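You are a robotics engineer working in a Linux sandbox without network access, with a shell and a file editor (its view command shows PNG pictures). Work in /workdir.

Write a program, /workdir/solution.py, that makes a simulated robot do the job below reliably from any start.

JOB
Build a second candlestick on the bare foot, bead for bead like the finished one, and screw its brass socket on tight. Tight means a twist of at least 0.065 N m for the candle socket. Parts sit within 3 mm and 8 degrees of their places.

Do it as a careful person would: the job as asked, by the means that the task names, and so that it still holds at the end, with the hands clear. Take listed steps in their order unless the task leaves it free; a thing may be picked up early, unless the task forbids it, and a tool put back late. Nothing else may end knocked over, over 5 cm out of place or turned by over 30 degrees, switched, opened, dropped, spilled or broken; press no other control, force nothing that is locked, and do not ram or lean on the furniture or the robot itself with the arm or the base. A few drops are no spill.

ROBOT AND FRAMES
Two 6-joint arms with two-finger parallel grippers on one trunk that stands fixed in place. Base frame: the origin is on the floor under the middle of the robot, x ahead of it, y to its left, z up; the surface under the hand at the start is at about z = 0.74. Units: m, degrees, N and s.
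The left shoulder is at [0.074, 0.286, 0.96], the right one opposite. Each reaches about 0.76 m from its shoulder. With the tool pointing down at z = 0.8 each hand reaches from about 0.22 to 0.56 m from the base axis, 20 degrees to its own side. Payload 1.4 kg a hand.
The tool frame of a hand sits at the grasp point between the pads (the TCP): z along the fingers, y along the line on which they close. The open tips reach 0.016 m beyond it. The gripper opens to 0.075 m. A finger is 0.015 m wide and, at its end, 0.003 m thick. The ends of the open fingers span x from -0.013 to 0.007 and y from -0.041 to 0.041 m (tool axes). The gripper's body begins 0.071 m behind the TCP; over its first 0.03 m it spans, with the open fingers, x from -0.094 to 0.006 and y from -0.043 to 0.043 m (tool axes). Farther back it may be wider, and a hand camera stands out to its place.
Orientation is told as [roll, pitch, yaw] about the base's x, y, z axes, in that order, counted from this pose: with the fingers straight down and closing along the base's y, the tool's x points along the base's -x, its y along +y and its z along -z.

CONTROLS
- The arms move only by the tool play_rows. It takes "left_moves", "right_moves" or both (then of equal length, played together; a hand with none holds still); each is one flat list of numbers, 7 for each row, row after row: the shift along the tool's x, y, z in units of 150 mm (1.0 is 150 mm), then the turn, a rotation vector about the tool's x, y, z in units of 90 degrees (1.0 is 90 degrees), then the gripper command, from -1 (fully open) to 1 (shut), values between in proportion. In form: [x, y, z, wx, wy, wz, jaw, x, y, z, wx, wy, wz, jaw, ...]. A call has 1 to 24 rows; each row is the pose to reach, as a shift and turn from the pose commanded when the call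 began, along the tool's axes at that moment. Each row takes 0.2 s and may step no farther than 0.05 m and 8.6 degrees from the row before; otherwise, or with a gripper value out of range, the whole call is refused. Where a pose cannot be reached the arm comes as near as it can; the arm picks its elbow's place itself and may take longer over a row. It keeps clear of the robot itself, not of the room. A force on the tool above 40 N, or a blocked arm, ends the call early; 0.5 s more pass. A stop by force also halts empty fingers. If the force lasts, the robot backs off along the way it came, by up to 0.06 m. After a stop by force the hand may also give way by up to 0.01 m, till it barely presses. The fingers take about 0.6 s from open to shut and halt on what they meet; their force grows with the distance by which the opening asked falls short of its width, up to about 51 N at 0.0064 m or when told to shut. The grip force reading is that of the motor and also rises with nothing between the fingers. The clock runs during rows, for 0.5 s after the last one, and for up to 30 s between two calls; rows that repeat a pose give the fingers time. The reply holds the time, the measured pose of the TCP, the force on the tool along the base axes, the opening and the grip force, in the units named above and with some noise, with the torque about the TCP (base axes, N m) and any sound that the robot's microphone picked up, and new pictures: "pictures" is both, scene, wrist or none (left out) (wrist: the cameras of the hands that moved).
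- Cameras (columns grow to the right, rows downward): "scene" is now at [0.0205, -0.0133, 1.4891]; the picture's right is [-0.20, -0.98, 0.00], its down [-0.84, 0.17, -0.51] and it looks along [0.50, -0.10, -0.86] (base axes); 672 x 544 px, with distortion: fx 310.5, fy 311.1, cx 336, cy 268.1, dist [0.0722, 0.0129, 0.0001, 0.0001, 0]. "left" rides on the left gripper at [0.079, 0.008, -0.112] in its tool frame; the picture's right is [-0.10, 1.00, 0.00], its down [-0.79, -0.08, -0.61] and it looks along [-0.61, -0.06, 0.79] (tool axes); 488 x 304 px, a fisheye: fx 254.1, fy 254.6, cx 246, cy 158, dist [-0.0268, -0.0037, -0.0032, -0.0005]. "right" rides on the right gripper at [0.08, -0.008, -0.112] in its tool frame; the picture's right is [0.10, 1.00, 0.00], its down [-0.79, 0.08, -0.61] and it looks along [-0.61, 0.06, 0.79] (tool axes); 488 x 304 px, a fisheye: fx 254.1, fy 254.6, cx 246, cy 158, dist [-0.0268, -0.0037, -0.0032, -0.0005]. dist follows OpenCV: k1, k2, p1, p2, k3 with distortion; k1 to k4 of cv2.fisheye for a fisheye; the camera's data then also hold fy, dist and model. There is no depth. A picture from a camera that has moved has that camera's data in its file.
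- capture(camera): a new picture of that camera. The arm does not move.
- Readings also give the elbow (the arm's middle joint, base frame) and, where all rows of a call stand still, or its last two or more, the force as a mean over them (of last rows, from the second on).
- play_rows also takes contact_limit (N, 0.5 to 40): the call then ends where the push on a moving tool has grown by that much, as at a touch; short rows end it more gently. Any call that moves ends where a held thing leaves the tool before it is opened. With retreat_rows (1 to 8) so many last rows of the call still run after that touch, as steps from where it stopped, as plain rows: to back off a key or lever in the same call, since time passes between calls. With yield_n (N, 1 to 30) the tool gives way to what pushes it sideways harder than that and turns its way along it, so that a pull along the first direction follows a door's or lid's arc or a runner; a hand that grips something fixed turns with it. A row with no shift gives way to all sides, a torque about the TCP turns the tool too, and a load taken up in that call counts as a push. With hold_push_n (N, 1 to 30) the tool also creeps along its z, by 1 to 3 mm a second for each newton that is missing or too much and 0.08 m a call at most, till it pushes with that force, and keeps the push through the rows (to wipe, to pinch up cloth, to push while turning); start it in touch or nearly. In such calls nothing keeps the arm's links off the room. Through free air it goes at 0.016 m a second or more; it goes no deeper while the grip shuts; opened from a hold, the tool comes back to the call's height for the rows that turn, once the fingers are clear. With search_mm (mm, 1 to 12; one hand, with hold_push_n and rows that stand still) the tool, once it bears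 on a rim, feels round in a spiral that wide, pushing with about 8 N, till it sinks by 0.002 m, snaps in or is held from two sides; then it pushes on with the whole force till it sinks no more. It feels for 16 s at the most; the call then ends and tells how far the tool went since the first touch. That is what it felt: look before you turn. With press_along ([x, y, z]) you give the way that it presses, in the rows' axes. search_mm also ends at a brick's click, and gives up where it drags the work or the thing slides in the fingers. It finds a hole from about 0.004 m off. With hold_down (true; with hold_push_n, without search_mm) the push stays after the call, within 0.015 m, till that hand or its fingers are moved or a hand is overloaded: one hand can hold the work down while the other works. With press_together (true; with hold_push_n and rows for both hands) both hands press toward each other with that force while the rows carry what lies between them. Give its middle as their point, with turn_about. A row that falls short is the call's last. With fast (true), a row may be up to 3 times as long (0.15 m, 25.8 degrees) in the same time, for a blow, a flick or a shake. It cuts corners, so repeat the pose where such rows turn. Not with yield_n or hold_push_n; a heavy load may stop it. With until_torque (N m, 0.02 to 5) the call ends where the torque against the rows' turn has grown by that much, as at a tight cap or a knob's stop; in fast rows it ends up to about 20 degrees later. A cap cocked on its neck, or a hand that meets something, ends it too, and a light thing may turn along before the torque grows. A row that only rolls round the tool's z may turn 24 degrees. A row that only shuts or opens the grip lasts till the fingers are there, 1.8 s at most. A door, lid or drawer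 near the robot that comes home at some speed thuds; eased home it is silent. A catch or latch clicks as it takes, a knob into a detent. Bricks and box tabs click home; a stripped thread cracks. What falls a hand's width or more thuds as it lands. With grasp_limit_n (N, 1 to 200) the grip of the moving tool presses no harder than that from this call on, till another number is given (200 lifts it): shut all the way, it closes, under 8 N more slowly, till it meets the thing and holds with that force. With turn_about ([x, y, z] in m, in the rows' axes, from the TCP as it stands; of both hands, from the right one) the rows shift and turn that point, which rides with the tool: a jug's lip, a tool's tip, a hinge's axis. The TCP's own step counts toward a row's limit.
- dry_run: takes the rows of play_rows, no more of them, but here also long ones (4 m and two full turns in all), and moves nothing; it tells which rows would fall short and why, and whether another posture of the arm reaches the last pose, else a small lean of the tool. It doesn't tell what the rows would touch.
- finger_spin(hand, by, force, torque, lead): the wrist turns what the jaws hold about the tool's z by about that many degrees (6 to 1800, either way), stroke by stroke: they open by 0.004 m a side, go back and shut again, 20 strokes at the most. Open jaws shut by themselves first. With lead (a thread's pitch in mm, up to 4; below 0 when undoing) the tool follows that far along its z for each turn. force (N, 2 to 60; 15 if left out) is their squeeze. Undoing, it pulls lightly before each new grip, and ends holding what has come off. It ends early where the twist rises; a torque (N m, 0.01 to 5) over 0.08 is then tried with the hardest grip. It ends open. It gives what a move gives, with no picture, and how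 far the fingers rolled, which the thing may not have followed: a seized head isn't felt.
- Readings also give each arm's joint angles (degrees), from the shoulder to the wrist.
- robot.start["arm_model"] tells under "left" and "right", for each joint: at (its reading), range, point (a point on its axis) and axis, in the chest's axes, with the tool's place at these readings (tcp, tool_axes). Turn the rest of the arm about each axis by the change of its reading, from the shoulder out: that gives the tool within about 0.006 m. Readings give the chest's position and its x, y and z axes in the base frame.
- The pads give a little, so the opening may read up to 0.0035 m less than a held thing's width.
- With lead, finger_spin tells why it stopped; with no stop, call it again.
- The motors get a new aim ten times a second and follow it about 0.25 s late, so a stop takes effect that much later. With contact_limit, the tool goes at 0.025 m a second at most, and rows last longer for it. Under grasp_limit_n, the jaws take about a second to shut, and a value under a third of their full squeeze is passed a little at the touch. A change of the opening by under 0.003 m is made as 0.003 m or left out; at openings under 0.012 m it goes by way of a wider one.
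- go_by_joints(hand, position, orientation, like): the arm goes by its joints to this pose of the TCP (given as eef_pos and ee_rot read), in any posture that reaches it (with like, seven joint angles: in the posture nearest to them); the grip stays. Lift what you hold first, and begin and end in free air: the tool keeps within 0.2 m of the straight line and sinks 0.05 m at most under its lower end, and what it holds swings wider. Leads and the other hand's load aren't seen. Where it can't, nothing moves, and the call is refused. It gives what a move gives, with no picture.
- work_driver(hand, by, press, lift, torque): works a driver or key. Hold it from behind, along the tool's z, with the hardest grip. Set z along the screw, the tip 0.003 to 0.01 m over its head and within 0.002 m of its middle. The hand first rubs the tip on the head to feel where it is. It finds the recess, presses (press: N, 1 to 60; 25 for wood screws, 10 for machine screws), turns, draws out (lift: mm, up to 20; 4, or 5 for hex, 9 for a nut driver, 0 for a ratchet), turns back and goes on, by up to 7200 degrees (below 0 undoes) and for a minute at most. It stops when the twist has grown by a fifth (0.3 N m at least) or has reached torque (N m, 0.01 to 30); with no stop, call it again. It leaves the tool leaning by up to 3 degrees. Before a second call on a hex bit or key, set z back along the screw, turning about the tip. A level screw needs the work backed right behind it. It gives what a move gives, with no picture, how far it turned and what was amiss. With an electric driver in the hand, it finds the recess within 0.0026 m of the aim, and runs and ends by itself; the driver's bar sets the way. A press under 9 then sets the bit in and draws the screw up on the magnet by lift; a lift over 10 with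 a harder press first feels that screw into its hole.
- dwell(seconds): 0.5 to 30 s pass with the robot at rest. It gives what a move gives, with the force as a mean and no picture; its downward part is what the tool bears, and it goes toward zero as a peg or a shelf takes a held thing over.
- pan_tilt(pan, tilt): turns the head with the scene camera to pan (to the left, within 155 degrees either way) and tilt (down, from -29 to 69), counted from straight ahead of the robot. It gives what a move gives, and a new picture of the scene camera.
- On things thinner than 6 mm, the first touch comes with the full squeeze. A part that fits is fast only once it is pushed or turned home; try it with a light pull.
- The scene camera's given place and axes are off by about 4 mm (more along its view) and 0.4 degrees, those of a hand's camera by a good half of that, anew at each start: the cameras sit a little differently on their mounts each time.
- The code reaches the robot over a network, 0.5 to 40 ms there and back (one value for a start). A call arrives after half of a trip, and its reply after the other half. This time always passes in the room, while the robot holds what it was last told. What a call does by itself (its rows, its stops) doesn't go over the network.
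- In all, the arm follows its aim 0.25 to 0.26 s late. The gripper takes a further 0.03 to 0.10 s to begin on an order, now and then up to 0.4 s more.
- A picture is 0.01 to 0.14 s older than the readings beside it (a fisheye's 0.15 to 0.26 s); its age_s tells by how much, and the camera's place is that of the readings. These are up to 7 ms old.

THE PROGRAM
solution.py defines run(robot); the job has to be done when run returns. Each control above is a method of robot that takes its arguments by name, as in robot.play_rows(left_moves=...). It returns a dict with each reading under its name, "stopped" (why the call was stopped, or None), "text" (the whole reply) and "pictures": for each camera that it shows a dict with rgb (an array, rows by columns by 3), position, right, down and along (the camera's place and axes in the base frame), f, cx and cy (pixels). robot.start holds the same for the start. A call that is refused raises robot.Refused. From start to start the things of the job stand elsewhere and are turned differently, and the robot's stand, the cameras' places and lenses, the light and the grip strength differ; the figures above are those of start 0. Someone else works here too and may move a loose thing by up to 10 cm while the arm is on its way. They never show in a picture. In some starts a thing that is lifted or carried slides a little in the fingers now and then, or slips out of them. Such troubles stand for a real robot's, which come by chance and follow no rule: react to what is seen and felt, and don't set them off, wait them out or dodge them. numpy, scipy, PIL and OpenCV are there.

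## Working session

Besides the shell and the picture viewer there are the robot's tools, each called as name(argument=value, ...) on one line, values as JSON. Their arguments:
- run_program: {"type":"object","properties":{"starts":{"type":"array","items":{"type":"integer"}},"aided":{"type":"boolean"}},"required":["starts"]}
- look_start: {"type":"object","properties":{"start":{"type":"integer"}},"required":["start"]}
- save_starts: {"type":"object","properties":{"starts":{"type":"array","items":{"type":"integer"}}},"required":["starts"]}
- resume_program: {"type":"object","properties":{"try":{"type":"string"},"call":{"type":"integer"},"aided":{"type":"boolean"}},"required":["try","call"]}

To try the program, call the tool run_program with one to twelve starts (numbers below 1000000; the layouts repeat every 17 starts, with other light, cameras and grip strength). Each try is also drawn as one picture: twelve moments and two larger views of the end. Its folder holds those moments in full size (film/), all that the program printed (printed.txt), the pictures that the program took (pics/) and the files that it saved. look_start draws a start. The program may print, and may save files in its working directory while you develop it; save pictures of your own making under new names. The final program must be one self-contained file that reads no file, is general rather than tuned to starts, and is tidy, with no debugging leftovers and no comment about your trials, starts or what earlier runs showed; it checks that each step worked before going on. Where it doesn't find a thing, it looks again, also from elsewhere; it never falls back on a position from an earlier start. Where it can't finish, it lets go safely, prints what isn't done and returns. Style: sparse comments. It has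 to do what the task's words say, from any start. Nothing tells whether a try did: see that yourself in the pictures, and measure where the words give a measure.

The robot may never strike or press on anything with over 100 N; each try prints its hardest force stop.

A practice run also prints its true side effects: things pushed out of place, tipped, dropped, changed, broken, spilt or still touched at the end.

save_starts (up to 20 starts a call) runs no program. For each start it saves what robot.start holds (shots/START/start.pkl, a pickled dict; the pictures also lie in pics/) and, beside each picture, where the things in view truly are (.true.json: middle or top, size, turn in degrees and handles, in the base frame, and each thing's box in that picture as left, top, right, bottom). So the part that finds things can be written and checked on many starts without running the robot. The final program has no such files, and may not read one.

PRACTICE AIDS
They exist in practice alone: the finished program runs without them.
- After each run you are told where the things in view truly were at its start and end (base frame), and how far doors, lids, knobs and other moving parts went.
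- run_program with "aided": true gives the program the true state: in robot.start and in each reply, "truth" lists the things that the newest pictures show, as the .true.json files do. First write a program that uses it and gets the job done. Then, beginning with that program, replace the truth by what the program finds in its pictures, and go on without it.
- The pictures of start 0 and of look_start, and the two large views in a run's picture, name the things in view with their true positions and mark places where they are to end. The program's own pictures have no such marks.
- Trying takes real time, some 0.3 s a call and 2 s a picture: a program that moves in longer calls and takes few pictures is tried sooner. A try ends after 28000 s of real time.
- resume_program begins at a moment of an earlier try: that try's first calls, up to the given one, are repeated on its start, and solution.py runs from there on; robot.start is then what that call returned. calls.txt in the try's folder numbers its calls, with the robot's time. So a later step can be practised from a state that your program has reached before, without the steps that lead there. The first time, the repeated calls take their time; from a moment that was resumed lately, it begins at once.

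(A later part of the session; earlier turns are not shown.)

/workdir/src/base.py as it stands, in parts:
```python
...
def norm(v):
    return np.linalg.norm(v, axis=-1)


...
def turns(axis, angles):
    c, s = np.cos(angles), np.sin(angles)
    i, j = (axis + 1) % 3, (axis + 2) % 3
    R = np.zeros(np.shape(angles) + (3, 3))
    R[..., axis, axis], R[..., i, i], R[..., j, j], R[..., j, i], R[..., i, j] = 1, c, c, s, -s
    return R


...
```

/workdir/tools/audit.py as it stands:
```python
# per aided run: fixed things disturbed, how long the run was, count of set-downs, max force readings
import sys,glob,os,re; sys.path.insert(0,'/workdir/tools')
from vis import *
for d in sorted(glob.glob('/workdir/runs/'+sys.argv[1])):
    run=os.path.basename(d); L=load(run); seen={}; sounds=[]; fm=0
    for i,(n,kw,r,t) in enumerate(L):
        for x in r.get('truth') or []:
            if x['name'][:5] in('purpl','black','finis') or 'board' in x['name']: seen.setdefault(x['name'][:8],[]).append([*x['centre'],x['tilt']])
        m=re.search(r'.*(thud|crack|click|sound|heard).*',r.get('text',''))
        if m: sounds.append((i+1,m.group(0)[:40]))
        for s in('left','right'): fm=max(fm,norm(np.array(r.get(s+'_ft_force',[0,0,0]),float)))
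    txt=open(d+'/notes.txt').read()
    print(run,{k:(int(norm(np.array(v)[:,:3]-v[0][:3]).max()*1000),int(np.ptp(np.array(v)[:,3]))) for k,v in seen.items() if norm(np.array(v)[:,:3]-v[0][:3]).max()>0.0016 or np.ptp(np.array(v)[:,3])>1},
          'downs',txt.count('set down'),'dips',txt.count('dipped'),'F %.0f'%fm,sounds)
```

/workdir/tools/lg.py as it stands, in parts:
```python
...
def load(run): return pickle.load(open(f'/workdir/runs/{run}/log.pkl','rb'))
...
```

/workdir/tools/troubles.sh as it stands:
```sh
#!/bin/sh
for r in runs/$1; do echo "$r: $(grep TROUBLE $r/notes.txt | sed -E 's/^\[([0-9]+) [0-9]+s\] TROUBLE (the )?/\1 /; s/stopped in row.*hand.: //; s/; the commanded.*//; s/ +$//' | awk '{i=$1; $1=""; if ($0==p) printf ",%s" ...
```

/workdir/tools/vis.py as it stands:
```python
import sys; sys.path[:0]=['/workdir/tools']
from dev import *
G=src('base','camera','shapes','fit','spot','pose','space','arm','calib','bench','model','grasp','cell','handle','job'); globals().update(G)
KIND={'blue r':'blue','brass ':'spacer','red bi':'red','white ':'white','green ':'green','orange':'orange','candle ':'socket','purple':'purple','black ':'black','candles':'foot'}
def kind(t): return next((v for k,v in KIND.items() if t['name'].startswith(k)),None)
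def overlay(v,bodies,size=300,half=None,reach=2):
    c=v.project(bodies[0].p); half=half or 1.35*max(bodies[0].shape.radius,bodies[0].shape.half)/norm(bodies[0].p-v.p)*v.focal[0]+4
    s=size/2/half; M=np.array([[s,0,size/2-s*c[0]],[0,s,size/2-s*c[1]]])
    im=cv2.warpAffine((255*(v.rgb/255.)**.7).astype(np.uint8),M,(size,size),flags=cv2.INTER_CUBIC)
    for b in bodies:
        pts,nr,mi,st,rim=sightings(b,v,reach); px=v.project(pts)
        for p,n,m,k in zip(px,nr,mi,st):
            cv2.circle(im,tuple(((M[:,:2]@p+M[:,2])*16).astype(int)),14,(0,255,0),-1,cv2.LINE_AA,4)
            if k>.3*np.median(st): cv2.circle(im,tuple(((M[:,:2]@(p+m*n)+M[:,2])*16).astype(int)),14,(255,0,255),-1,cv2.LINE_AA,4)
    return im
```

run_program(starts=[332,333,334,335,336,337,338,339,340,341,342,343], aided=true)

```text
start 332: the program ran to its end; ended at 1370 s after 579 calls; force stops 0; side effects: none; picture: runs/035_start332/film.png
truly, at the start (base frame, m): candlestick foot middle [0.341, -0.056, 0.832], turned 161.0 degrees; blue round bead middle [0.444, -0.352, 0.754], turned 163.0 degrees; brass spacer bead middle [0.347, -0.155, 0.752], turned -103.0 degrees; red bicone bead middle [0.468, -0.01, 0.762], turned -102.0 degrees; white disc bead middle [0.389, 0.038, 0.756], turned -94.0 degrees; green barrel bead middle [0.478, -0.186, 0.764], turned 1.0 degrees; brass spacer bead middle [0.454, -0.132, 0.755], turned 117.0 degrees; orange round bead middle [0.56, -0.143, 0.761], turned -29.0 degrees; candle socket middle [0.568, 0.043, 0.769], turned -156.0 degrees; purple round bead middle [0.39, -0.258, 0.764], turned -94.0 degrees; black barrel bead middle [0.473, 0.049, 0.764], turned -94.0 degrees; finished candlestick middle [0.532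, 0.135, 0.848], turned -94.0 degrees; blue project board middle [0.466, -0.051, 0.745], turned -94.0 degrees
truly, at the end (base frame, m): candlestick foot middle [0.305, 0.124, 0.824], turned -154.0 degrees; blue round bead middle [0.305, 0.124, 0.776], turned -142.0 degrees; brass spacer bead middle [0.305, 0.124, 0.795], turned 15.0 degrees; red bicone bead middle [0.306, 0.123, 0.813], turned 9.0 degrees; white disc bead middle [0.304, 0.124, 0.831], turned -72.0 degrees; green barrel bead middle [0.305, 0.124, 0.851], turned 43.0 degrees; brass spacer bead middle [0.304, 0.124, 0.87], turned 152.0 degrees; orange round bead middle [0.304, 0.124, 0.887], turned 10.0 degrees; candle socket middle [0.305, 0.124, 0.917], turned -70.0 degrees; purple round bead middle [0.39, -0.258, 0.764], turned -94.0 degrees
The candlestick is built and its socket is tight.

start 333: the program ran to its end; ended at 1327 s after 561 calls; force stops 0; side effects: none; picture: runs/035_start333/film.png
truly, at the start (base frame, m): candlestick foot middle [0.503, -0.124, 0.834], turned 160.0 degrees; blue round bead middle [0.311, -0.156, 0.764], turned -149.0 degrees; brass spacer bead middle [0.363, 0.001, 0.755], turned -44.0 degrees; red bicone bead middle [0.293, -0.222, 0.752], turned -69.0 degrees; white disc bead middle [0.458, -0.019, 0.756], turned -65.0 degrees; green barrel bead middle [0.374, -0.149, 0.764], turned 177.0 degrees; brass spacer bead middle [0.489, -0.265, 0.755], turned -60.0 degrees; orange round bead middle [0.355, 0.165, 0.761], turned 101.0 degrees; candle socket middle [0.3, -0.039, 0.76], turned -59.0 degrees; purple round bead middle [0.352, -0.256, 0.764], turned -92.0 degrees; black barrel bead middle [0.422, 0.054, 0.764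], turned -92.0 degrees; finished candlestick middle [0.476, 0.142, 0.848], turned -92.0 degrees; blue project board middle [0.418, -0.046, 0.745], turned -92.0 degrees
truly, at the end (base frame, m): candlestick foot middle [0.261, 0.172, 0.824], turned -167.0 degrees; blue round bead middle [0.262, 0.173, 0.776], turned -19.0 degrees; brass spacer bead middle [0.262, 0.173, 0.795], turned -45.0 degrees; red bicone bead middle [0.262, 0.173, 0.813], turned 69.0 degrees; white disc bead middle [0.261, 0.173, 0.831], turned -171.0 degrees; green barrel bead middle [0.261, 0.172, 0.851], turned 157.0 degrees; brass spacer bead middle [0.262, 0.173, 0.87], turned 70.0 degrees; orange round bead middle [0.262, 0.173, 0.887], turned 140.0 degrees; candle socket middle [0.261, 0.172, 0.917], turned 16.0 degrees; purple round bead middle [0.352, -0.256, 0.764], turned -92.0 degrees
The candlestick is built and its socket is tight.

start 334: the program ran to its end; ended at 1521 s after 642 calls; force stops 0; side effects: none; picture: runs/035_start334/film.png
truly, at the start (base frame, m): candlestick foot middle [0.432, -0.126, 0.834], turned -17.0 degrees; blue round bead middle [0.403, 0.134, 0.764], turned -28.0 degrees; brass spacer bead middle [0.3, 0.254, 0.755], turned 11.0 degrees; red bicone bead middle [0.416, 0.039, 0.762], turned 53.0 degrees; white disc bead middle [0.296, 0.197, 0.756], turned -93.0 degrees; green barrel bead middle [0.295, -0.067, 0.764], turned 109.0 degrees; brass spacer bead middle [0.302, -0.022, 0.755], turned 90.0 degrees; orange round bead middle [0.27, 0.057, 0.761], turned 35.0 degrees; candle socket middle [0.269, 0.141, 0.769], turned -4.0 degrees; finished candlestick middle [0.409, 0.22, 0.848], turned -93.0 degrees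; black barrel bead middle [0.352, 0.133, 0.764], turned -93.0 degrees; purple round bead middle [0.274, -0.175, 0.764], turned -93.0 degrees; blue project board middle [0.346, 0.033, 0.745], turned -93.0 degrees
truly, at the end (base frame, m): candlestick foot middle [0.375, -0.133, 0.834], turned -20.0 degrees; blue round bead middle [0.375, -0.132, 0.786], turned -68.0 degrees; brass spacer bead middle [0.375, -0.134, 0.88], turned 60.0 degrees; red bicone bead middle [0.375, -0.134, 0.823], turned 32.0 degrees; white disc bead middle [0.374, -0.134, 0.841], turned -147.0 degrees; green barrel bead middle [0.375, -0.134, 0.861], turned 97.0 degrees; brass spacer bead middle [0.375, -0.133, 0.805], turned 15.0 degrees; orange round bead middle [0.375, -0.134, 0.897], turned -15.0 degrees; candle socket middle [0.375, -0.133, 0.927], turned -36.0 degrees; finished candlestick middle [0.409, 0.221, 0.848], turned -93.0 degrees; purple round bead middle [0.274, -0.174, 0.764], turned -93.0 degrees; black barrel bead middle [0.352, 0.134, 0.764], turned -93.0 degrees
The candlestick is built and its socket is tight.

start 335: the program ran to its end; ended at 1382 s after 587 calls; force stops 0; side effects: none; picture: runs/035_start335/film.png
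truly, at the start (base frame, m): candlestick foot middle [0.432, 0.265, 0.832], turned -82.0 degrees; blue round bead middle [0.423, -0.051, 0.764], turned -143.0 degrees; brass spacer bead middle [0.4, 0.005, 0.751], turned -170.0 degrees; red bicone bead middle [0.435, 0.144, 0.762], turned 42.0 degrees; white disc bead middle [0.472, 0.087, 0.756], turned 102.0 degrees; green barrel bead middle [0.633, 0.052, 0.751], turned -178.0 degrees; brass spacer bead middle [0.51, -0.038, 0.755], turned -13.0 degrees; orange round bead middle [0.615, -0.086, 0.761], turned 162.0 degrees; candle socket middle [0.576, -0.196, 0.769], turned 7.0 degrees; purple round bead middle [0.447, -0.217, 0.764], turned -92.0 degrees; black barrel bead middle [0.517, 0.093, 0.764], turned -92.0 degrees; finished candlestick middle [0.572, 0.182, 0.848], turned -92.0 degrees; blue project board middle [0.514, -0.007, 0.745], turned -92.0 degrees
truly, at the end (base frame, m): candlestick foot middle [0.358, 0.292, 0.824], turned -109.0 degrees; blue round bead middle [0.358, 0.292, 0.776], turned 160.0 degrees; brass spacer bead middle [0.358, 0.292, 0.795], turned -171.0 degrees; red bicone bead middle [0.359, 0.292, 0.813], turned 73.0 degrees; white disc bead middle [0.358, 0.292, 0.831], turned 108.0 degrees; green barrel bead middle [0.357, 0.292, 0.851], turned -10.0 degrees; brass spacer bead middle [0.358, 0.292, 0.87], turned 22.0 degrees; orange round bead middle [0.357, 0.292, 0.887], turned -166.0 degrees; candle socket middle [0.358, 0.292, 0.917], turned 154.0 degrees; purple round bead middle [0.447, -0.217, 0.764], turned -92.0 degrees
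The candlestick is built and its socket is tight.

start 336: the program ran to its end; ended at 1365 s after 545 calls; force stops 0; side effects: none; picture: runs/035_start336/film.png
truly, at the start (base frame, m): candlestick foot middle [0.394, 0.033, 0.834], turned -2.0 degrees; blue round bead middle [0.267, 0.125, 0.764], turned -78.0 degrees; brass spacer bead middle [0.256, 0.048, 0.75], turned -133.0 degrees; red bicone bead middle [0.477, -0.165, 0.762], turned -8.0 degrees; white disc bead middle [0.287, 0.242, 0.756], turned -87.0 degrees; green barrel bead middle [0.277, -0.206, 0.754], turned -174.0 degrees; brass spacer bead middle [0.277, -0.13, 0.752], turned -138.0 degrees; orange round bead middle [0.317, -0.073, 0.761], turned -101.0 degrees; candle socket middle [0.416, -0.192, 0.769], turned 21.0 degrees; finished candlestick middle [0.41, 0.218, 0.848], turned -85.0 degrees; black barrel bead middle [0.366, 0.124, 0.764], turned -85.0 degrees; purple round bead middle [0.333, -0.192, 0.764], turned -85.0 degrees; blue project board middle [0.375, 0.025, 0.745], turned -85.0 degrees
truly, at the end (base frame, m): candlestick foot middle [0.348, -0.359, 0.824], turned -64.0 degrees; blue round bead middle [0.348, -0.36, 0.776], turned -49.0 degrees; brass spacer bead middle [0.347, -0.359, 0.795], turned 158.0 degrees; red bicone bead middle [0.348, -0.358, 0.813], turned -43.0 degrees; white disc bead middle [0.348, -0.36, 0.831], turned -112.0 degrees; green barrel bead middle [0.347, -0.36, 0.851], turned 165.0 degrees; brass spacer bead middle [0.348, -0.359, 0.87], turned -73.0 degrees; orange round bead middle [0.347, -0.359, 0.887], turned -161.0 degrees; candle socket middle [0.348, -0.359, 0.917], turned 65.0 degrees; finished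 candlestick middle [0.41, 0.218, 0.848], turned -85.0 degrees; purple round bead middle [0.333, -0.192, 0.764], turned -85.0 degrees
The candlestick is built and its socket is tight.

start 337: the program ran to its end; ended at 1498 s after 624 calls; force stops 0; side effects: none; picture: runs/035_start337/film.png
truly, at the start (base frame, m): candlestick foot middle [0.576, -0.045, 0.834], turned 79.0 degrees; blue round bead middle [0.277, -0.207, 0.757], turned 83.0 degrees; brass spacer bead middle [0.396, 0.109, 0.755], turned 121.0 degrees; red bicone bead middle [0.398, -0.04, 0.762], turned 155.0 degrees; white disc bead middle [0.381, -0.174, 0.756], turned 102.0 degrees; green barrel bead middle [0.475, -0.215, 0.764], turned 85.0 degrees; brass spacer bead middle [0.442, -0.152, 0.755], turned -85.0 degrees; orange round bead middle [0.577, -0.229, 0.761], turned 69.0 degrees; candle socket middle [0.508, -0.161, 0.769], turned -68.0 degrees; purple round bead middle [0.421, -0.284, 0.764], turned -88.0 degrees; blue project board middle [0.473, -0.07, 0.745], turned -88.0 degrees; black barrel bead middle [0.47, 0.03, 0.764], turned -88.0 degrees; finished candlestick middle [0.518, 0.122, 0.848], turned -88.0 degrees
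truly, at the end (base frame, m): candlestick foot middle [0.313, 0.228, 0.824], turned 111.0 degrees; blue round bead middle [0.313, 0.228, 0.776], turned -124.0 degrees; brass spacer bead middle [0.312, 0.228, 0.795], turned 169.0 degrees; red bicone bead middle [0.313, 0.228, 0.813], turned 109.0 degrees; white disc bead middle [0.313, 0.228, 0.831], turned 171.0 degrees; green barrel bead middle [0.313, 0.227, 0.851], turned -118.0 degrees; brass spacer bead middle [0.313, 0.228, 0.87], turned -8.0 degrees; orange round bead middle [0.313, 0.227, 0.887], turned 117.0 degrees; candle socket middle [0.313, 0.228, 0.917], turned 59.0 degrees; purple round bead middle [0.421, -0.284, 0.764], turned -88.0 degrees
The candlestick is built and its socket is tight.

start 338: the program ran to its end; ended at 1333 s after 582 calls; force stops 0; side effects: none; picture: runs/035_start338/film.png
truly, at the start (base frame, m): candlestick foot middle [0.597, 0.08, 0.834], turned 90.0 degrees; blue round bead middle [0.36, 0.262, 0.754], turned -57.0 degrees; brass spacer bead middle [0.401, 0.137, 0.751], turned 135.0 degrees; red bicone bead middle [0.395, 0.027, 0.752], turned -148.0 degrees; white disc bead middle [0.427, 0.204, 0.756], turned -113.0 degrees; green barrel bead middle [0.608, -0.134, 0.764], turned -14.0 degrees; brass spacer bead middle [0.582, 0.159, 0.755], turned 60.0 degrees; orange round bead middle [0.461, 0.05, 0.761], turned 21.0 degrees; candle socket middle [0.517, -0.134, 0.769], turned -128.0 degrees; black barrel bead middle [0.515, 0.147, 0.764], turned -90.0 degrees; finished candlestick middle [0.567, 0.237, 0.848], turned -90.0 degrees; purple round bead middle [0.455, -0.165, 0.764], turned -90.0 degrees; blue project board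 middle [0.515, 0.047, 0.745], turned -90.0 degrees
truly, at the end (base frame, m): candlestick foot middle [0.355, 0.377, 0.824], turned 143.0 degrees; blue round bead middle [0.355, 0.378, 0.776], turned -56.0 degrees; brass spacer bead middle [0.356, 0.377, 0.795], turned 151.0 degrees; red bicone bead middle [0.355, 0.376, 0.813], turned -143.0 degrees; white disc bead middle [0.355, 0.378, 0.831], turned -64.0 degrees; green barrel bead middle [0.355, 0.377, 0.851], turned 60.0 degrees; brass spacer bead middle [0.355, 0.378, 0.87], turned 102.0 degrees; orange round bead middle [0.355, 0.377, 0.887], turned 129.0 degrees; candle socket middle [0.355, 0.377, 0.917], turned 5.0 degrees; purple round bead middle [0.455, -0.165, 0.764], turned -90.0 degrees
The candlestick is built and its socket is tight.

start 339: the program ran to its end; ended at 1306 s after 553 calls; force stops 0; side effects: none; picture: runs/035_start339/film.png
truly, at the start (base frame, m): candlestick foot middle [0.412, -0.091, 0.834], turned -89.0 degrees; blue round bead middle [0.469, -0.272, 0.764], turned 152.0 degrees; brass spacer bead middle [0.256, 0.126, 0.753], turned 50.0 degrees; red bicone bead middle [0.285, -0.214, 0.762], turned -89.0 degrees; white disc bead middle [0.462, 0.008, 0.756], turned 165.0 degrees; green barrel bead middle [0.451, -0.32, 0.764], turned -180.0 degrees; brass spacer bead middle [0.263, -0.262, 0.751], turned 99.0 degrees; orange round bead middle [0.373, -0.3, 0.761], turned 30.0 degrees; candle socket middle [0.404, -0.241, 0.769], turned 18.0 degrees; finished candlestick middle [0.419, 0.099, 0.848], turned -89.0 degrees; black barrel bead middle [0.369, 0.008, 0.764], turned -89.0 degrees; purple round bead middle [0.318, -0.306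, 0.764], turned -89.0 degrees; blue project board middle [0.372, -0.092, 0.745], turned -89.0 degrees
truly, at the end (base frame, m): candlestick foot middle [0.327, -0.102, 0.834], turned -84.0 degrees; blue round bead middle [0.327, -0.102, 0.786], turned 159.0 degrees; brass spacer bead middle [0.326, -0.102, 0.805], turned 89.0 degrees; red bicone bead middle [0.326, -0.101, 0.823], turned -65.0 degrees; white disc bead middle [0.327, -0.102, 0.841], turned 173.0 degrees; green barrel bead middle [0.326, -0.103, 0.861], turned -134.0 degrees; brass spacer bead middle [0.327, -0.102, 0.88], turned 173.0 degrees; candle socket middle [0.327, -0.102, 0.927], turned 109.0 degrees; purple round bead middle [0.317, -0.306, 0.764], turned -89.0 degrees
The candlestick is built and its socket is tight.

start 340: the program ran to its end; ended at 1272 s after 527 calls; force stops 0; side effects: none; picture: runs/035_start340/film.png
truly, at the start (base frame, m): candlestick foot middle [0.493, -0.074, 0.834], turned -90.0 degrees; blue round bead middle [0.481, -0.306, 0.764], turned -47.0 degrees; brass spacer bead middle [0.407, -0.035, 0.755], turned 4.0 degrees; red bicone bead middle [0.258, -0.185, 0.752], turned -60.0 degrees; white disc bead middle [0.364, 0.111, 0.756], turned -81.0 degrees; green barrel bead middle [0.299, -0.063, 0.754], turned -167.0 degrees; brass spacer bead middle [0.345, 0.057, 0.755], turned -96.0 degrees; orange round bead middle [0.346, -0.114, 0.761], turned 62.0 degrees; candle socket middle [0.533, -0.222, 0.761], turned 115.0 degrees; purple round bead middle [0.349, -0.306, 0.764], turned -92.0 degrees; finished candlestick middle [0.477, 0.092, 0.848], turned -92.0 degrees; black barrel bead middle [0.422, 0.004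, 0.764], turned -92.0 degrees; blue project board middle [0.418, -0.096, 0.745], turned -92.0 degrees
truly, at the end (base frame, m): candlestick foot middle [0.259, 0.118, 0.824], turned -60.0 degrees; blue round bead middle [0.259, 0.119, 0.776], turned 22.0 degrees; brass spacer bead middle [0.26, 0.119, 0.87], turned 73.0 degrees; red bicone bead middle [0.259, 0.117, 0.813], turned -63.0 degrees; white disc bead middle [0.259, 0.119, 0.831], turned -41.0 degrees; green barrel bead middle [0.259, 0.118, 0.851], turned 138.0 degrees; brass spacer bead middle [0.259, 0.118, 0.795], turned -88.0 degrees; orange round bead middle [0.259, 0.118, 0.887], turned -36.0 degrees; candle socket middle [0.259, 0.118, 0.917], turned -106.0 degrees; purple round bead middle [0.349, -0.306, 0.764], turned -92.0 degrees
The candlestick is built and its socket is tight.

start 341: the program ran to its end; ended at 1272 s after 527 calls; force stops 0; side effects: none; picture: runs/035_start341/film.png
truly, at the start (base frame, m): candlestick foot middle [0.313, -0.026, 0.834], turned 1.0 degrees; blue round bead middle [0.253, 0.164, 0.757], turned 36.0 degrees; brass spacer bead middle [0.45, 0.069, 0.755], turned -16.0 degrees; red bicone bead middle [0.417, -0.187, 0.762], turned -47.0 degrees; white disc bead middle [0.362, 0.063, 0.756], turned -144.0 degrees; green barrel bead middle [0.423, -0.037, 0.764], turned 72.0 degrees; brass spacer bead middle [0.311, 0.301, 0.751], turned 162.0 degrees; orange round bead middle [0.297, -0.143, 0.751], turned -169.0 degrees; candle socket middle [0.483, -0.105, 0.769], turned -60.0 degrees; finished candlestick middle [0.467, 0.237, 0.848], turned -90.0 degrees; black barrel bead middle [0.415, 0.147, 0.764], turned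 -90.0 degrees; blue project board middle [0.415, 0.047, 0.745], turned -90.0 degrees; purple round bead middle [0.355, -0.165, 0.764], turned -90.0 degrees
truly, at the end (base frame, m): candlestick foot middle [0.292, -0.266, 0.824], turned -51.0 degrees; blue round bead middle [0.292, -0.266, 0.776], turned -60.0 degrees; brass spacer bead middle [0.292, -0.266, 0.87], turned -71.0 degrees; red bicone bead middle [0.292, -0.266, 0.813], turned -51.0 degrees; white disc bead middle [0.293, -0.266, 0.831], turned -131.0 degrees; green barrel bead middle [0.292, -0.266, 0.851], turned 38.0 degrees; brass spacer bead middle [0.292, -0.266, 0.795], turned -88.0 degrees; orange round bead middle [0.292, -0.266, 0.887], turned -160.0 degrees; candle socket middle [0.292, -0.266, 0.917], turned -86.0 degrees; finished candlestick middle [0.467, 0.237, 0.848], turned -90.0 degrees; purple round bead middle [0.355, -0.165, 0.764], turned -90.0 degrees; black barrel bead middle [0.415, 0.147, 0.764], turned -90.0 degrees
The candlestick is built and its socket is tight.

start 342: the program ran to its end; ended at 1404 s after 585 calls; force stops 0; side effects: none; picture: runs/035_start342/film.png
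truly, at the start (base frame, m): candlestick foot middle [0.589, 0.094, 0.834], turned -16.0 degrees; blue round bead middle [0.403, 0.119, 0.764], turned -103.0 degrees; brass spacer bead middle [0.396, 0.27, 0.755], turned 162.0 degrees; red bicone bead middle [0.499, -0.002, 0.762], turned 14.0 degrees; white disc bead middle [0.633, -0.002, 0.746], turned -108.0 degrees; green barrel bead middle [0.541, -0.24, 0.754], turned 163.0 degrees; brass spacer bead middle [0.398, 0.039, 0.755], turned 113.0 degrees; orange round bead middle [0.458, 0.274, 0.761], turned 119.0 degrees; candle socket middle [0.419, -0.077, 0.769], turned -94.0 degrees; black barrel bead middle [0.498, 0.154, 0.764], turned -88.0 degrees; purple round bead middle [0.447, -0.16, 0.764], turned -88.0 degrees; finished candlestick middle [0.548, 0.245, 0.848], turned -88.0 degrees; blue project board middle [0.501, 0.054, 0.745], turned -88.0 degrees
truly, at the end (base frame, m): candlestick foot middle [0.365, -0.248, 0.824], turned -73.0 degrees; blue round bead middle [0.364, -0.249, 0.776], turned -163.0 degrees; brass spacer bead middle [0.365, -0.248, 0.795], turned 138.0 degrees; red bicone bead middle [0.365, -0.248, 0.813], turned -30.0 degrees; white disc bead middle [0.365, -0.248, 0.831], turned 160.0 degrees; green barrel bead middle [0.364, -0.249, 0.851], turned -134.0 degrees; brass spacer bead middle [0.364, -0.249, 0.87], turned 136.0 degrees; orange round bead middle [0.364, -0.249, 0.887], turned -77.0 degrees; candle socket middle [0.365, -0.248, 0.917], turned -68.0 degrees
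The candlestick is built and its socket is tight.

start 343: the program ran to its end; ended at 1758 s after 701 calls; force stops 0; side effects: none; picture: runs/035_start343/film.png
truly, at the start (base frame, m): candlestick foot middle [0.461, -0.05, 0.834], turned 165.0 degrees; blue round bead middle [0.233, -0.268, 0.757], turned -100.0 degrees; brass spacer bead middle [0.368, -0.059, 0.755], turned -177.0 degrees; red bicone bead middle [0.465, -0.197, 0.762], turned -150.0 degrees; white disc bead middle [0.255, 0.069, 0.754], turned -178.0 degrees; green barrel bead middle [0.483, -0.138, 0.754], turned 37.0 degrees; brass spacer bead middle [0.252, -0.175, 0.751], turned 41.0 degrees; orange round bead middle [0.228, 0.166, 0.753], turned 152.0 degrees; candle socket middle [0.291, -0.058, 0.769], turned -152.0 degrees; purple round bead middle [0.305, -0.265, 0.764], turned -90.0 degrees; black barrel bead middle [0.365, 0.047, 0.764], turned -90.0 degrees; finished candlestick middle [0.417, 0.137, 0.848], turned -90.0 degrees; blue project board middle [0.365, -0.053, 0.745], turned -90.0 degrees
truly, at the end (base frame, m): candlestick foot middle [0.299, 0.369, 0.824], turned -162.0 degrees; blue round bead middle [0.299, 0.369, 0.776], turned 15.0 degrees; brass spacer bead middle [0.3, 0.37, 0.87], turned 173.0 degrees; red bicone bead middle [0.299, 0.37, 0.813], turned 53.0 degrees; white disc bead middle [0.3, 0.369, 0.831], turned -117.0 degrees; green barrel bead middle [0.3, 0.37, 0.851], turned -150.0 degrees; brass spacer bead middle [0.3, 0.37, 0.795], turned 112.0 degrees; orange round bead middle [0.299, 0.369, 0.887], turned -158.0 degrees; candle socket middle [0.299, 0.369, 0.917], turned -29.0 degrees; purple round bead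 middle [0.305, -0.265, 0.764], turned -90.0 degrees; finished candlestick middle [0.417, 0.137, 0.848], turned -90.0 degrees
The candlestick is built and its socket is tight.
```

```bash
cd /workdir; sh tools/troubles.sh '035*'; python3 tools/audit.py '035*'
```

```text
runs/035_start332:  | foot is not where it was seen @345
runs/035_start333: 
runs/035_start334: 
runs/035_start335: 
runs/035_start336: 
runs/035_start337: 
runs/035_start338: 
runs/035_start339: 
runs/035_start340: 
runs/035_start341:  | a foot is not where it was seen @82 | left arm was stopped: the held thing left the tool @143
runs/035_start342:  | white part is not where it was seen @214
runs/035_start343:  | a foot is not where it was seen @87
035_start332 {} downs 2 dips 10 F 11 []
035_start333 {} downs 3 dips 8 F 16 []
035_start334 {} downs 3 dips 8 F 11 []
035_start335 {} downs 5 dips 8 F 12 []
035_start336 {} downs 4 dips 8 F 10 []
035_start337 {} downs 7 dips 8 F 16 []
035_start338 {} downs 4 dips 9 F 13 []
035_start339 {} downs 3 dips 8 F 12 []
035_start340 {} downs 2 dips 8 F 13 []
035_start341 {} downs 1 dips 8 F 11 []
035_start342 {} downs 4 dips 8 F 12 []
035_start343 {} downs 10 dips 8 F 13 []
```

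```bash
cd /workdir; grep -n -B12 -A12 TROUBLE runs/035_start332/notes.txt | cut -c1-200
```

```text
171-[326 737s] dipped [0.1 1.3 2.2] true [0. 2. 2.] t0/0
172-[329 742s] held [ 5.  -0.1  7.3] 19.4807 0.0003 [0.8, 0.86] 0.0245 vs [-1.9  2.1  0.2] t1
173-[329 742s] rod [ 1.1 -0.7  0. ] 0.8944 vs [-1.2  1.4  0.7] t0
174-[329 742s] miss [-0.2 -2.4 -4.5] true [ 0.  0. -5.] t1/0
175-[333 746s] held [ 5.  -0.1  7.3] 19.4807 0.0003 [0.83, 0.79] 0.0245 vs [-1.3  2.   0.3] t0
176-[333 746s] rod [0.18  0.027 0.052] 0.9075 vs [-1.   1.4  0.8] t0
177-[333 746s] miss [ 0.4 -0.1 -4.5] true [ 1.  2. -5.] t0/0
178-[335 750s] held [ 5.  -0.1  7.3] 19.4807 0.0003 [0.83, 0.83] 0.0245 vs [-1.   2.4  0.1] t1
179-[335 750s] rod [0.063 0.063 0.053] 0.9159 vs [-1.   1.5  0.8] t0
180-[335 750s] dipped [ 0.2  0.4 13.7] true [ 0.  1. 13.] t1/0
181-[336 752s] lowered true [ 1.  0. 27.] t1/0
182-[345 773s] rod [ 0.5  3.9 -0.1] 0.3136 vs [-0.5  5.4  0.7] t0
183:[345 773s] TROUBLE the foot is not where it was seen 
184-[354 795s] stand [0.305 0.125 0.824] 0.0747 0.8556 vs [-0.1  1.4  0.3] t0
185-[359 806s] rod [-0.059  0.088  0.029] 0.6851 vs [-0.2  1.4  0.1] t0
186-[359 806s] shown [0.786 0.727 0.5   1.    0.786 0.909 0.864]
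187-[367 826s] examined socket 2 [0.566 0.045 0.769] 0.435 0.8428 vs [-1.6  2.   0.1] t0
188-[367 826s] grip socket right 40 False 0.042 1.222 5.828
189-[373 846s] hover [2.5 0.1 0.5] 0.8678
190-[374 850s] homing [-1.9  0.4  0.6] [ 0.1  0.3 -0.7  0.2  0.1  0. ]
191-[375 850s] at grip [ 0.331  0.791 -0.73 ] 0.8007 vs [-0.2  2.4  0.9] t0
192-[376 853s] closed 0.0269 0.028 14.4
193-[378 857s] held [ 6.9  0.1 12.9] 40.145 -0.002 [0.87, 0.87] 0.0269 vs [0.2 1.5 1.7] t1
194-[380 863s] set down 0.5497 [ 0.298 -0.022  0.773] 0.0
195-[381 864s] held [ 6.9  0.1 12.9] 40.145 -0.002 [0.67, 0.67] 0.0269 vs [0.7 1.3 0.7] t1
```

View /workdir/runs/035_start332/film.png

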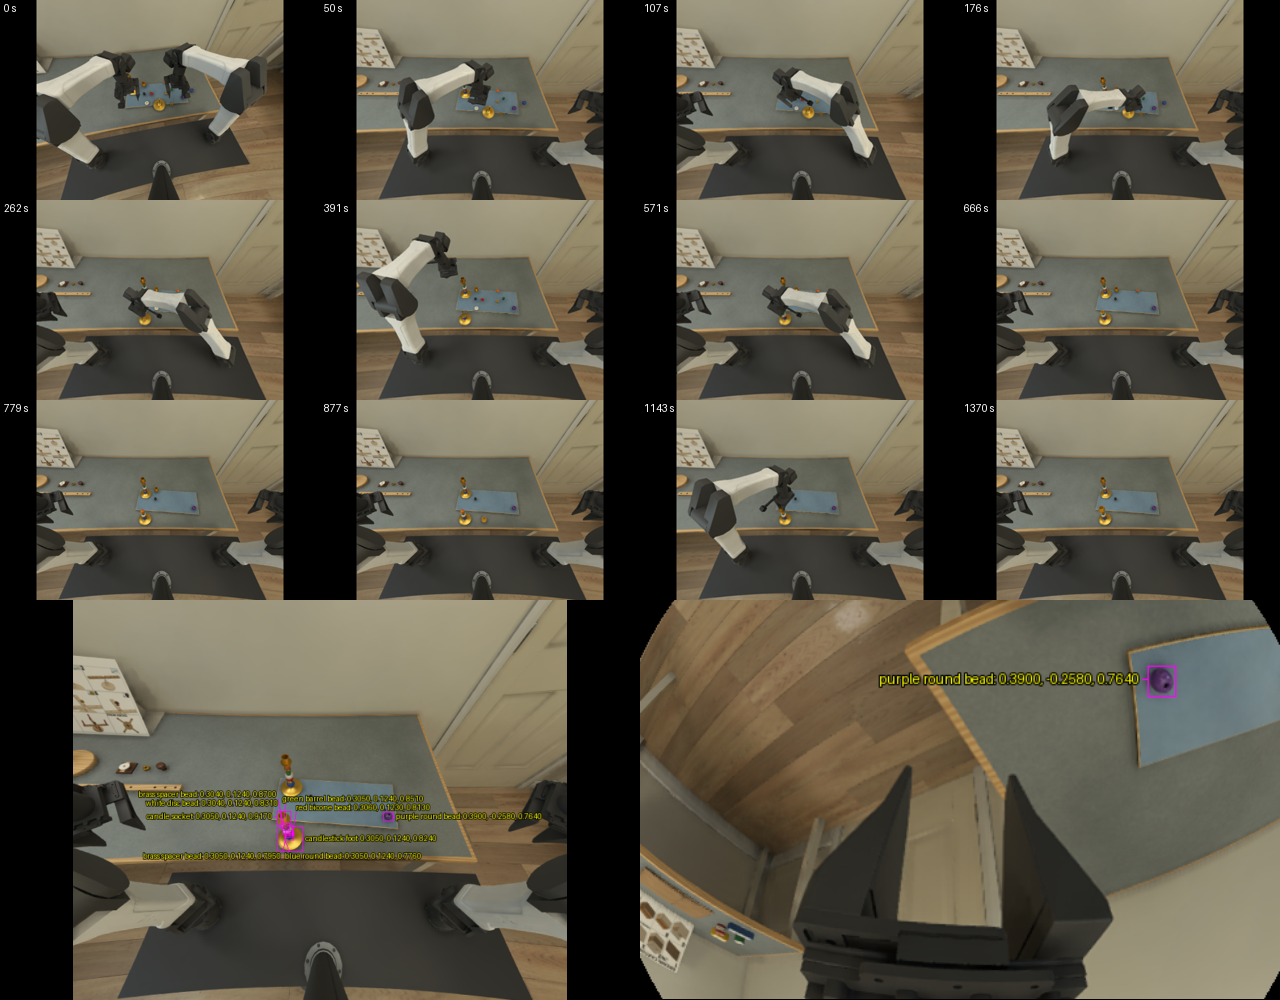

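```bash
cd /workdir; cat tools/snap.py; cat scratch/l2.py; ls shots | head -30; ls shots/0 shots/0/pics; python3 - <<'E'
import json,glob
f=glob.glob('/workdir/shots/0/**/*scene*.true.json',recursive=True)[0]
print(json.dumps(json.load(open(f)))[:900])
E
```

```text
# rebuilds the Job of a try at a note index: job, L = restore('023_start0', 303)
import sys; sys.path.insert(0,'/workdir/tools')
from vis import *
def note(*a): print(' ', *[x.round(3) if isinstance(x,np.ndarray) else x for x in a])
def versus(b): return ''
truly=tag=screwed=lambda *a,**k:''
np.set_printoptions(precision=3,suppress=True,linewidth=170)
def build(x,memo):
    if id(x) in memo: return memo[id(x)]
    if isinstance(x,(list,tuple)): return type(x)(build(y,memo) for y in x)
    if isinstance(x,dict) and '__class' in x:
        C=globals()[x['__class']]; o=memo[id(x)]=C.__new__(C)
        for k,v in x.items(): setattr(o,k,build(v,memo))
        if C is Body: o.shape=SHAPES[o.kind]
        if C is View: o.rgb=np.zeros((304,488,3) if o.fisheye else (544,672,3),np.uint8)
        if C is Job: o.rng=np.random.default_rng(0)
        return o
    return x
_C={}
def restore(run,index,what=None):
    if run not in _C: _C[run]=pickle.load(open('/workdir/runs/%s/snaps.pkl'%run,'rb')),load(run)
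    S,L=_C[run]
    return build([s for s in S if s[0]<=index and what in(None,s[1])][-1][2],{}),L
def hand_view(run,index,what=None):
    """the newest hand picture at that note index, placed by the snapshot's arm"""
    job,L=restore(run,index,what)
    for a in job.arms:
        r=L[index-1][2]
        if a.side in (r.get('pictures') or {}):
            w=View(r['pictures'][a.side],a.gains); w.arm,w.q,w.gap=a,a.q,a.width; w.truth=r.get('truth'); return job,a.place(w)
import sys,glob,os,re,time; sys.path.insert(0,'/workdir/tools')
from snap import *
import snap
def ln(a,way): 
    P=np.vstack([a.kin.pose(between(x,y,.01))[0] for x,y in zip(way,way[1:])]); return '%d/%.2f/%.2f'%(len(way),norm(np.diff(P,axis=0)).sum(),P[:,2].max())
for d in sorted(glob.glob('runs/03[14]*')):
    run=os.path.basename(d); snap._C.clear()
    txt=open(d+'/notes.txt').read()
    m=re.search(r'grip foot (\w+).*\n(?:(?!.*TROUBLE).*\n)*?\[(\d+) \d+s\] closed.*\n\[(\d+) \d+s\] held',txt)
    if not m: continue
    job,L=restore(run,int(m.group(3)),'held'); a=[x for x in job.arms if x.side==m.group(1)][0]; b=job.bench
    down=set_down_pose(a,b,a.held,job.spots_for(b.foot),[b.foot]); t0=time.time()
    goal=a.kin.solve(down[1]+0.06*UP,down[2])[0]
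    w0=find_way(a.kin,a.q,goal,job.room(a,[b.foot])); w1=job.way_round(a,goal,job.room(a,[b.foot]))
    print(run[4:],w0 and ln(a,w0),w1 and ln(a,w1),round(time.time()-t0,1),end='; ')
0
1
10
11
12
13
14
15
16
17
18
2
29
3
4
5
6
7
8
9
shots/0:
pics
start.pkl

shots/0/pics:
000_left.json
000_left.png
000_left.true.json
000_right.json
000_right.png
000_right.true.json
000_scene.json
000_scene.png
000_scene.true.json
{"time_s": 0.0, "things": [{"name": "candlestick foot", "centre": [0.493, -0.074, 0.834], "size": [0.096, 0.096, 0.168], "yaw": -90.0, "tilt": 0, "foot_top_z": [0.75, 0.918], "box": [306, 218, 340, 271]}, {"name": "blue round bead", "centre": [0.481, -0.306, 0.764], "size": [0.033, 0.033, 0.028], "yaw": -47.0, "tilt": 0, "foot_top_z": [0.75, 0.778], "box": [398, 243, 409, 250]}, {"name": "brass spacer bead", "centre": [0.407, -0.035, 0.755], "size": [0.026, 0.026, 0.011], "yaw": 4.0, "tilt": 0, "foot_top_z": [0.75, 0.761], "box": [309, 280, 319, 290]}, {"name": "red bicone bead", "centre": [0.258, -0.185, 0.752], "size": [0.03, 0.03, 0.024], "yaw": -60.0, "tilt": 180, "foot_top_z": [0.74, 0.764], "box": [378, 322, 390, 334]}, {"name": "white disc bead", "centre": [0.364, 0.111, 0.756], "size": [0.032, 0.032, 0.012], "yaw": -81.0, "tilt": 0, "foot_top_z": [0.75, 0.762], "box": [253, 304, 
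```

```bash
cd /workdir; cat > scratch/m0.py <<'E'
import sys,glob,os; sys.path.insert(0,'/workdir/tools')
from snap import *
import json
KIND={'blue r':'blue','brass ':'spacer','red bi':'red','white ':'white','green ':'green','orange':'orange','candle ':'socket','purple':'purple','black ':'black','candles':'foot','finishe':'model','blue p':'board'}
allrel=[]
for n in range(17):
    T={}
    for f in glob.glob('shots/%d/pics/*.true.json'%n):
        for t in json.load(open(f))['things']:
            k=KIND.get(t['name'][:7],KIND.get(t['name'][:6]))
            if k: T[(k,tuple(t['centre']))]=t
    B=[t for (k,_),t in T.items() if k=='board']
    if not B: print(n,'no board'); continue
    B=B[0]; c=np.array(B['centre']); R=turns(2,np.radians(B['yaw']+90))
    P=[(k,(np.array(t['centre'])-c)@R,t) for (k,_),t in T.items() if k!='board']
    mins=[]
    for k,p,t in P:
        if k in('purple','black','model'): continue
        d=[(norm((p-q)[:2])-t['size'][0]/2-u['size'][0]/2,j) for j,q,u in P if u is not t]
        mins.append((round(min(d)[0]*1000),k,min(d)[1])); allrel.append((k,*p[:2],t['tilt'],t['centre'][0],t['centre'][1]))
    print(n,c[:2],B['yaw'],sorted(mins)[:3],[(k,t['tilt']) for k,p,t in P if t['tilt']%180])
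for k in ('foot','socket','blue','spacer','red','white','green','orange'):
    A=np.array([r[1:] for r in allrel if r[0]==k]); print(k,A.min(0),A.max(0))
print([(k,p.round(3)) for k,p,t in P if k in('purple','black','model')], B['size'])
E
python3 scratch/m0.py
```

```text
0 [ 0.418 -0.096] -92.0 [(18, 'spacer', 'black'), (28, 'spacer', 'white'), (28, 'white', 'spacer')] [('socket', 49)]
1 [0.415 0.047] -90.0 [(33, 'orange', 'purple'), (34, 'red', 'purple'), (38, 'foot', 'white')] [('blue', 112), ('spacer', 40)]
2 [0.501 0.054] -88.0 [(34, 'orange', 'model'), (36, 'spacer', 'orange'), (42, 'foot', 'white')] []
3 [ 0.365 -0.053] -90.0 [(32, 'foot', 'green'), (32, 'green', 'foot'), (32, 'spacer', 'foot')] [('blue', 67), ('white', 42), ('spacer', 35), ('orange', 112)]
4 [0.464 0.039] -90.0 [(36, 'foot', 'red'), (36, 'red', 'foot'), (36, 'spacer', 'black')] [('white', 33)]
5 [ 0.523 -0.011] -87.0 [(14, 'spacer', 'black'), (26, 'foot', 'green'), (26, 'green', 'foot')] [('blue', 16), ('spacer', 33), ('white', 40)]
6 [ 0.51  -0.082] -89.0 [(19, 'foot', 'spacer'), (19, 'spacer', 'foot'), (29, 'green', 'foot')] [('white', 42)]
7 [ 0.408 -0.001] -87.0 [(32, 'red', 'purple'), (34, 'blue', 'purple'), (40, 'foot', 'black')] [('spacer', 33), ('socket', 9)]
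8 [0.415 0.047] -90.0 [(15, 'green', 'purple'), (42, 'spacer', 'green'), (46, 'red', 'white')] [('foot', 10), ('spacer', 43)]
9 [ 0.466 -0.051] -94.0 [(30, 'socket', 'model'), (33, 'red', 'black'), (35, 'green', 'spacer')] [('foot', 12), ('spacer', 45)]
10 [ 0.419 -0.046] -92.0 [(36, 'blue', 'green'), (36, 'green', 'blue'), (37, 'red', 'purple')] [('socket', 5)]
11 [0.346 0.034] -93.0 [(21, 'blue', 'model'), (22, 'green', 'spacer'), (22, 'spacer', 'green')] []
12 [ 0.514 -0.007] -92.0 [(18, 'white', 'black'), (31, 'blue', 'spacer'), (31, 'spacer', 'blue')] [('foot', 12), ('spacer', 33), ('green', 90)]
13 [0.375 0.025] -85.0 [(30, 'green', 'purple'), (31, 'red', 'socket'), (31, 'socket', 'red')] [('spacer', 29), ('spacer', 44)]
14 [ 0.473 -0.07 ] -88.0 [(31, 'green', 'socket'), (31, 'socket', 'green'), (33, 'spacer', 'socket')] [('blue', 45)]
15 [0.515 0.047] -90.0 [(18, 'spacer', 'model'), (19, 'foot', 'spacer'), (32, 'socket', 'purple')] [('spacer', 33)]
16 [ 0.372 -0.092] -89.0 [(24, 'blue', 'green'), (24, 'green', 'blue'), (25, 'red', 'spacer')] [('spacer', 56), ('spacer', 35)]
foot [-0.124 -0.155  0.     0.313 -0.126] [ 0.13   0.269 12.     0.597  0.265]
socket [-0.119 -0.247  0.     0.269 -0.256] [ 0.119  0.103 49.     0.576  0.141]
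blue [-0.201 -0.302  0.     0.233 -0.352] [  0.094   0.215 180.      0.518   0.262]
spacer [-0.117 -0.256  0.     0.252 -0.264] [ 0.078  0.258 56.     0.582  0.301]
red [-0.157 -0.234  0.     0.258 -0.222] [  0.1     0.148 180.      0.612   0.144]
white [-0.112 -0.101  0.     0.255 -0.174] [ 0.13   0.254 42.     0.633  0.252]
green [-0.12  -0.295  0.     0.277 -0.32 ] [  0.118   0.16  180.      0.633   0.156]
orange [-0.155 -0.213  0.     0.228 -0.3  ] [  0.104   0.221 180.      0.615   0.274]
[('purple', array([-0.058, -0.213,  0.019])), ('model', array([0.05 , 0.19 , 0.103])), ('black', array([-0.001,  0.1  ,  0.019]))] [0.5, 0.21, 0.01]
```

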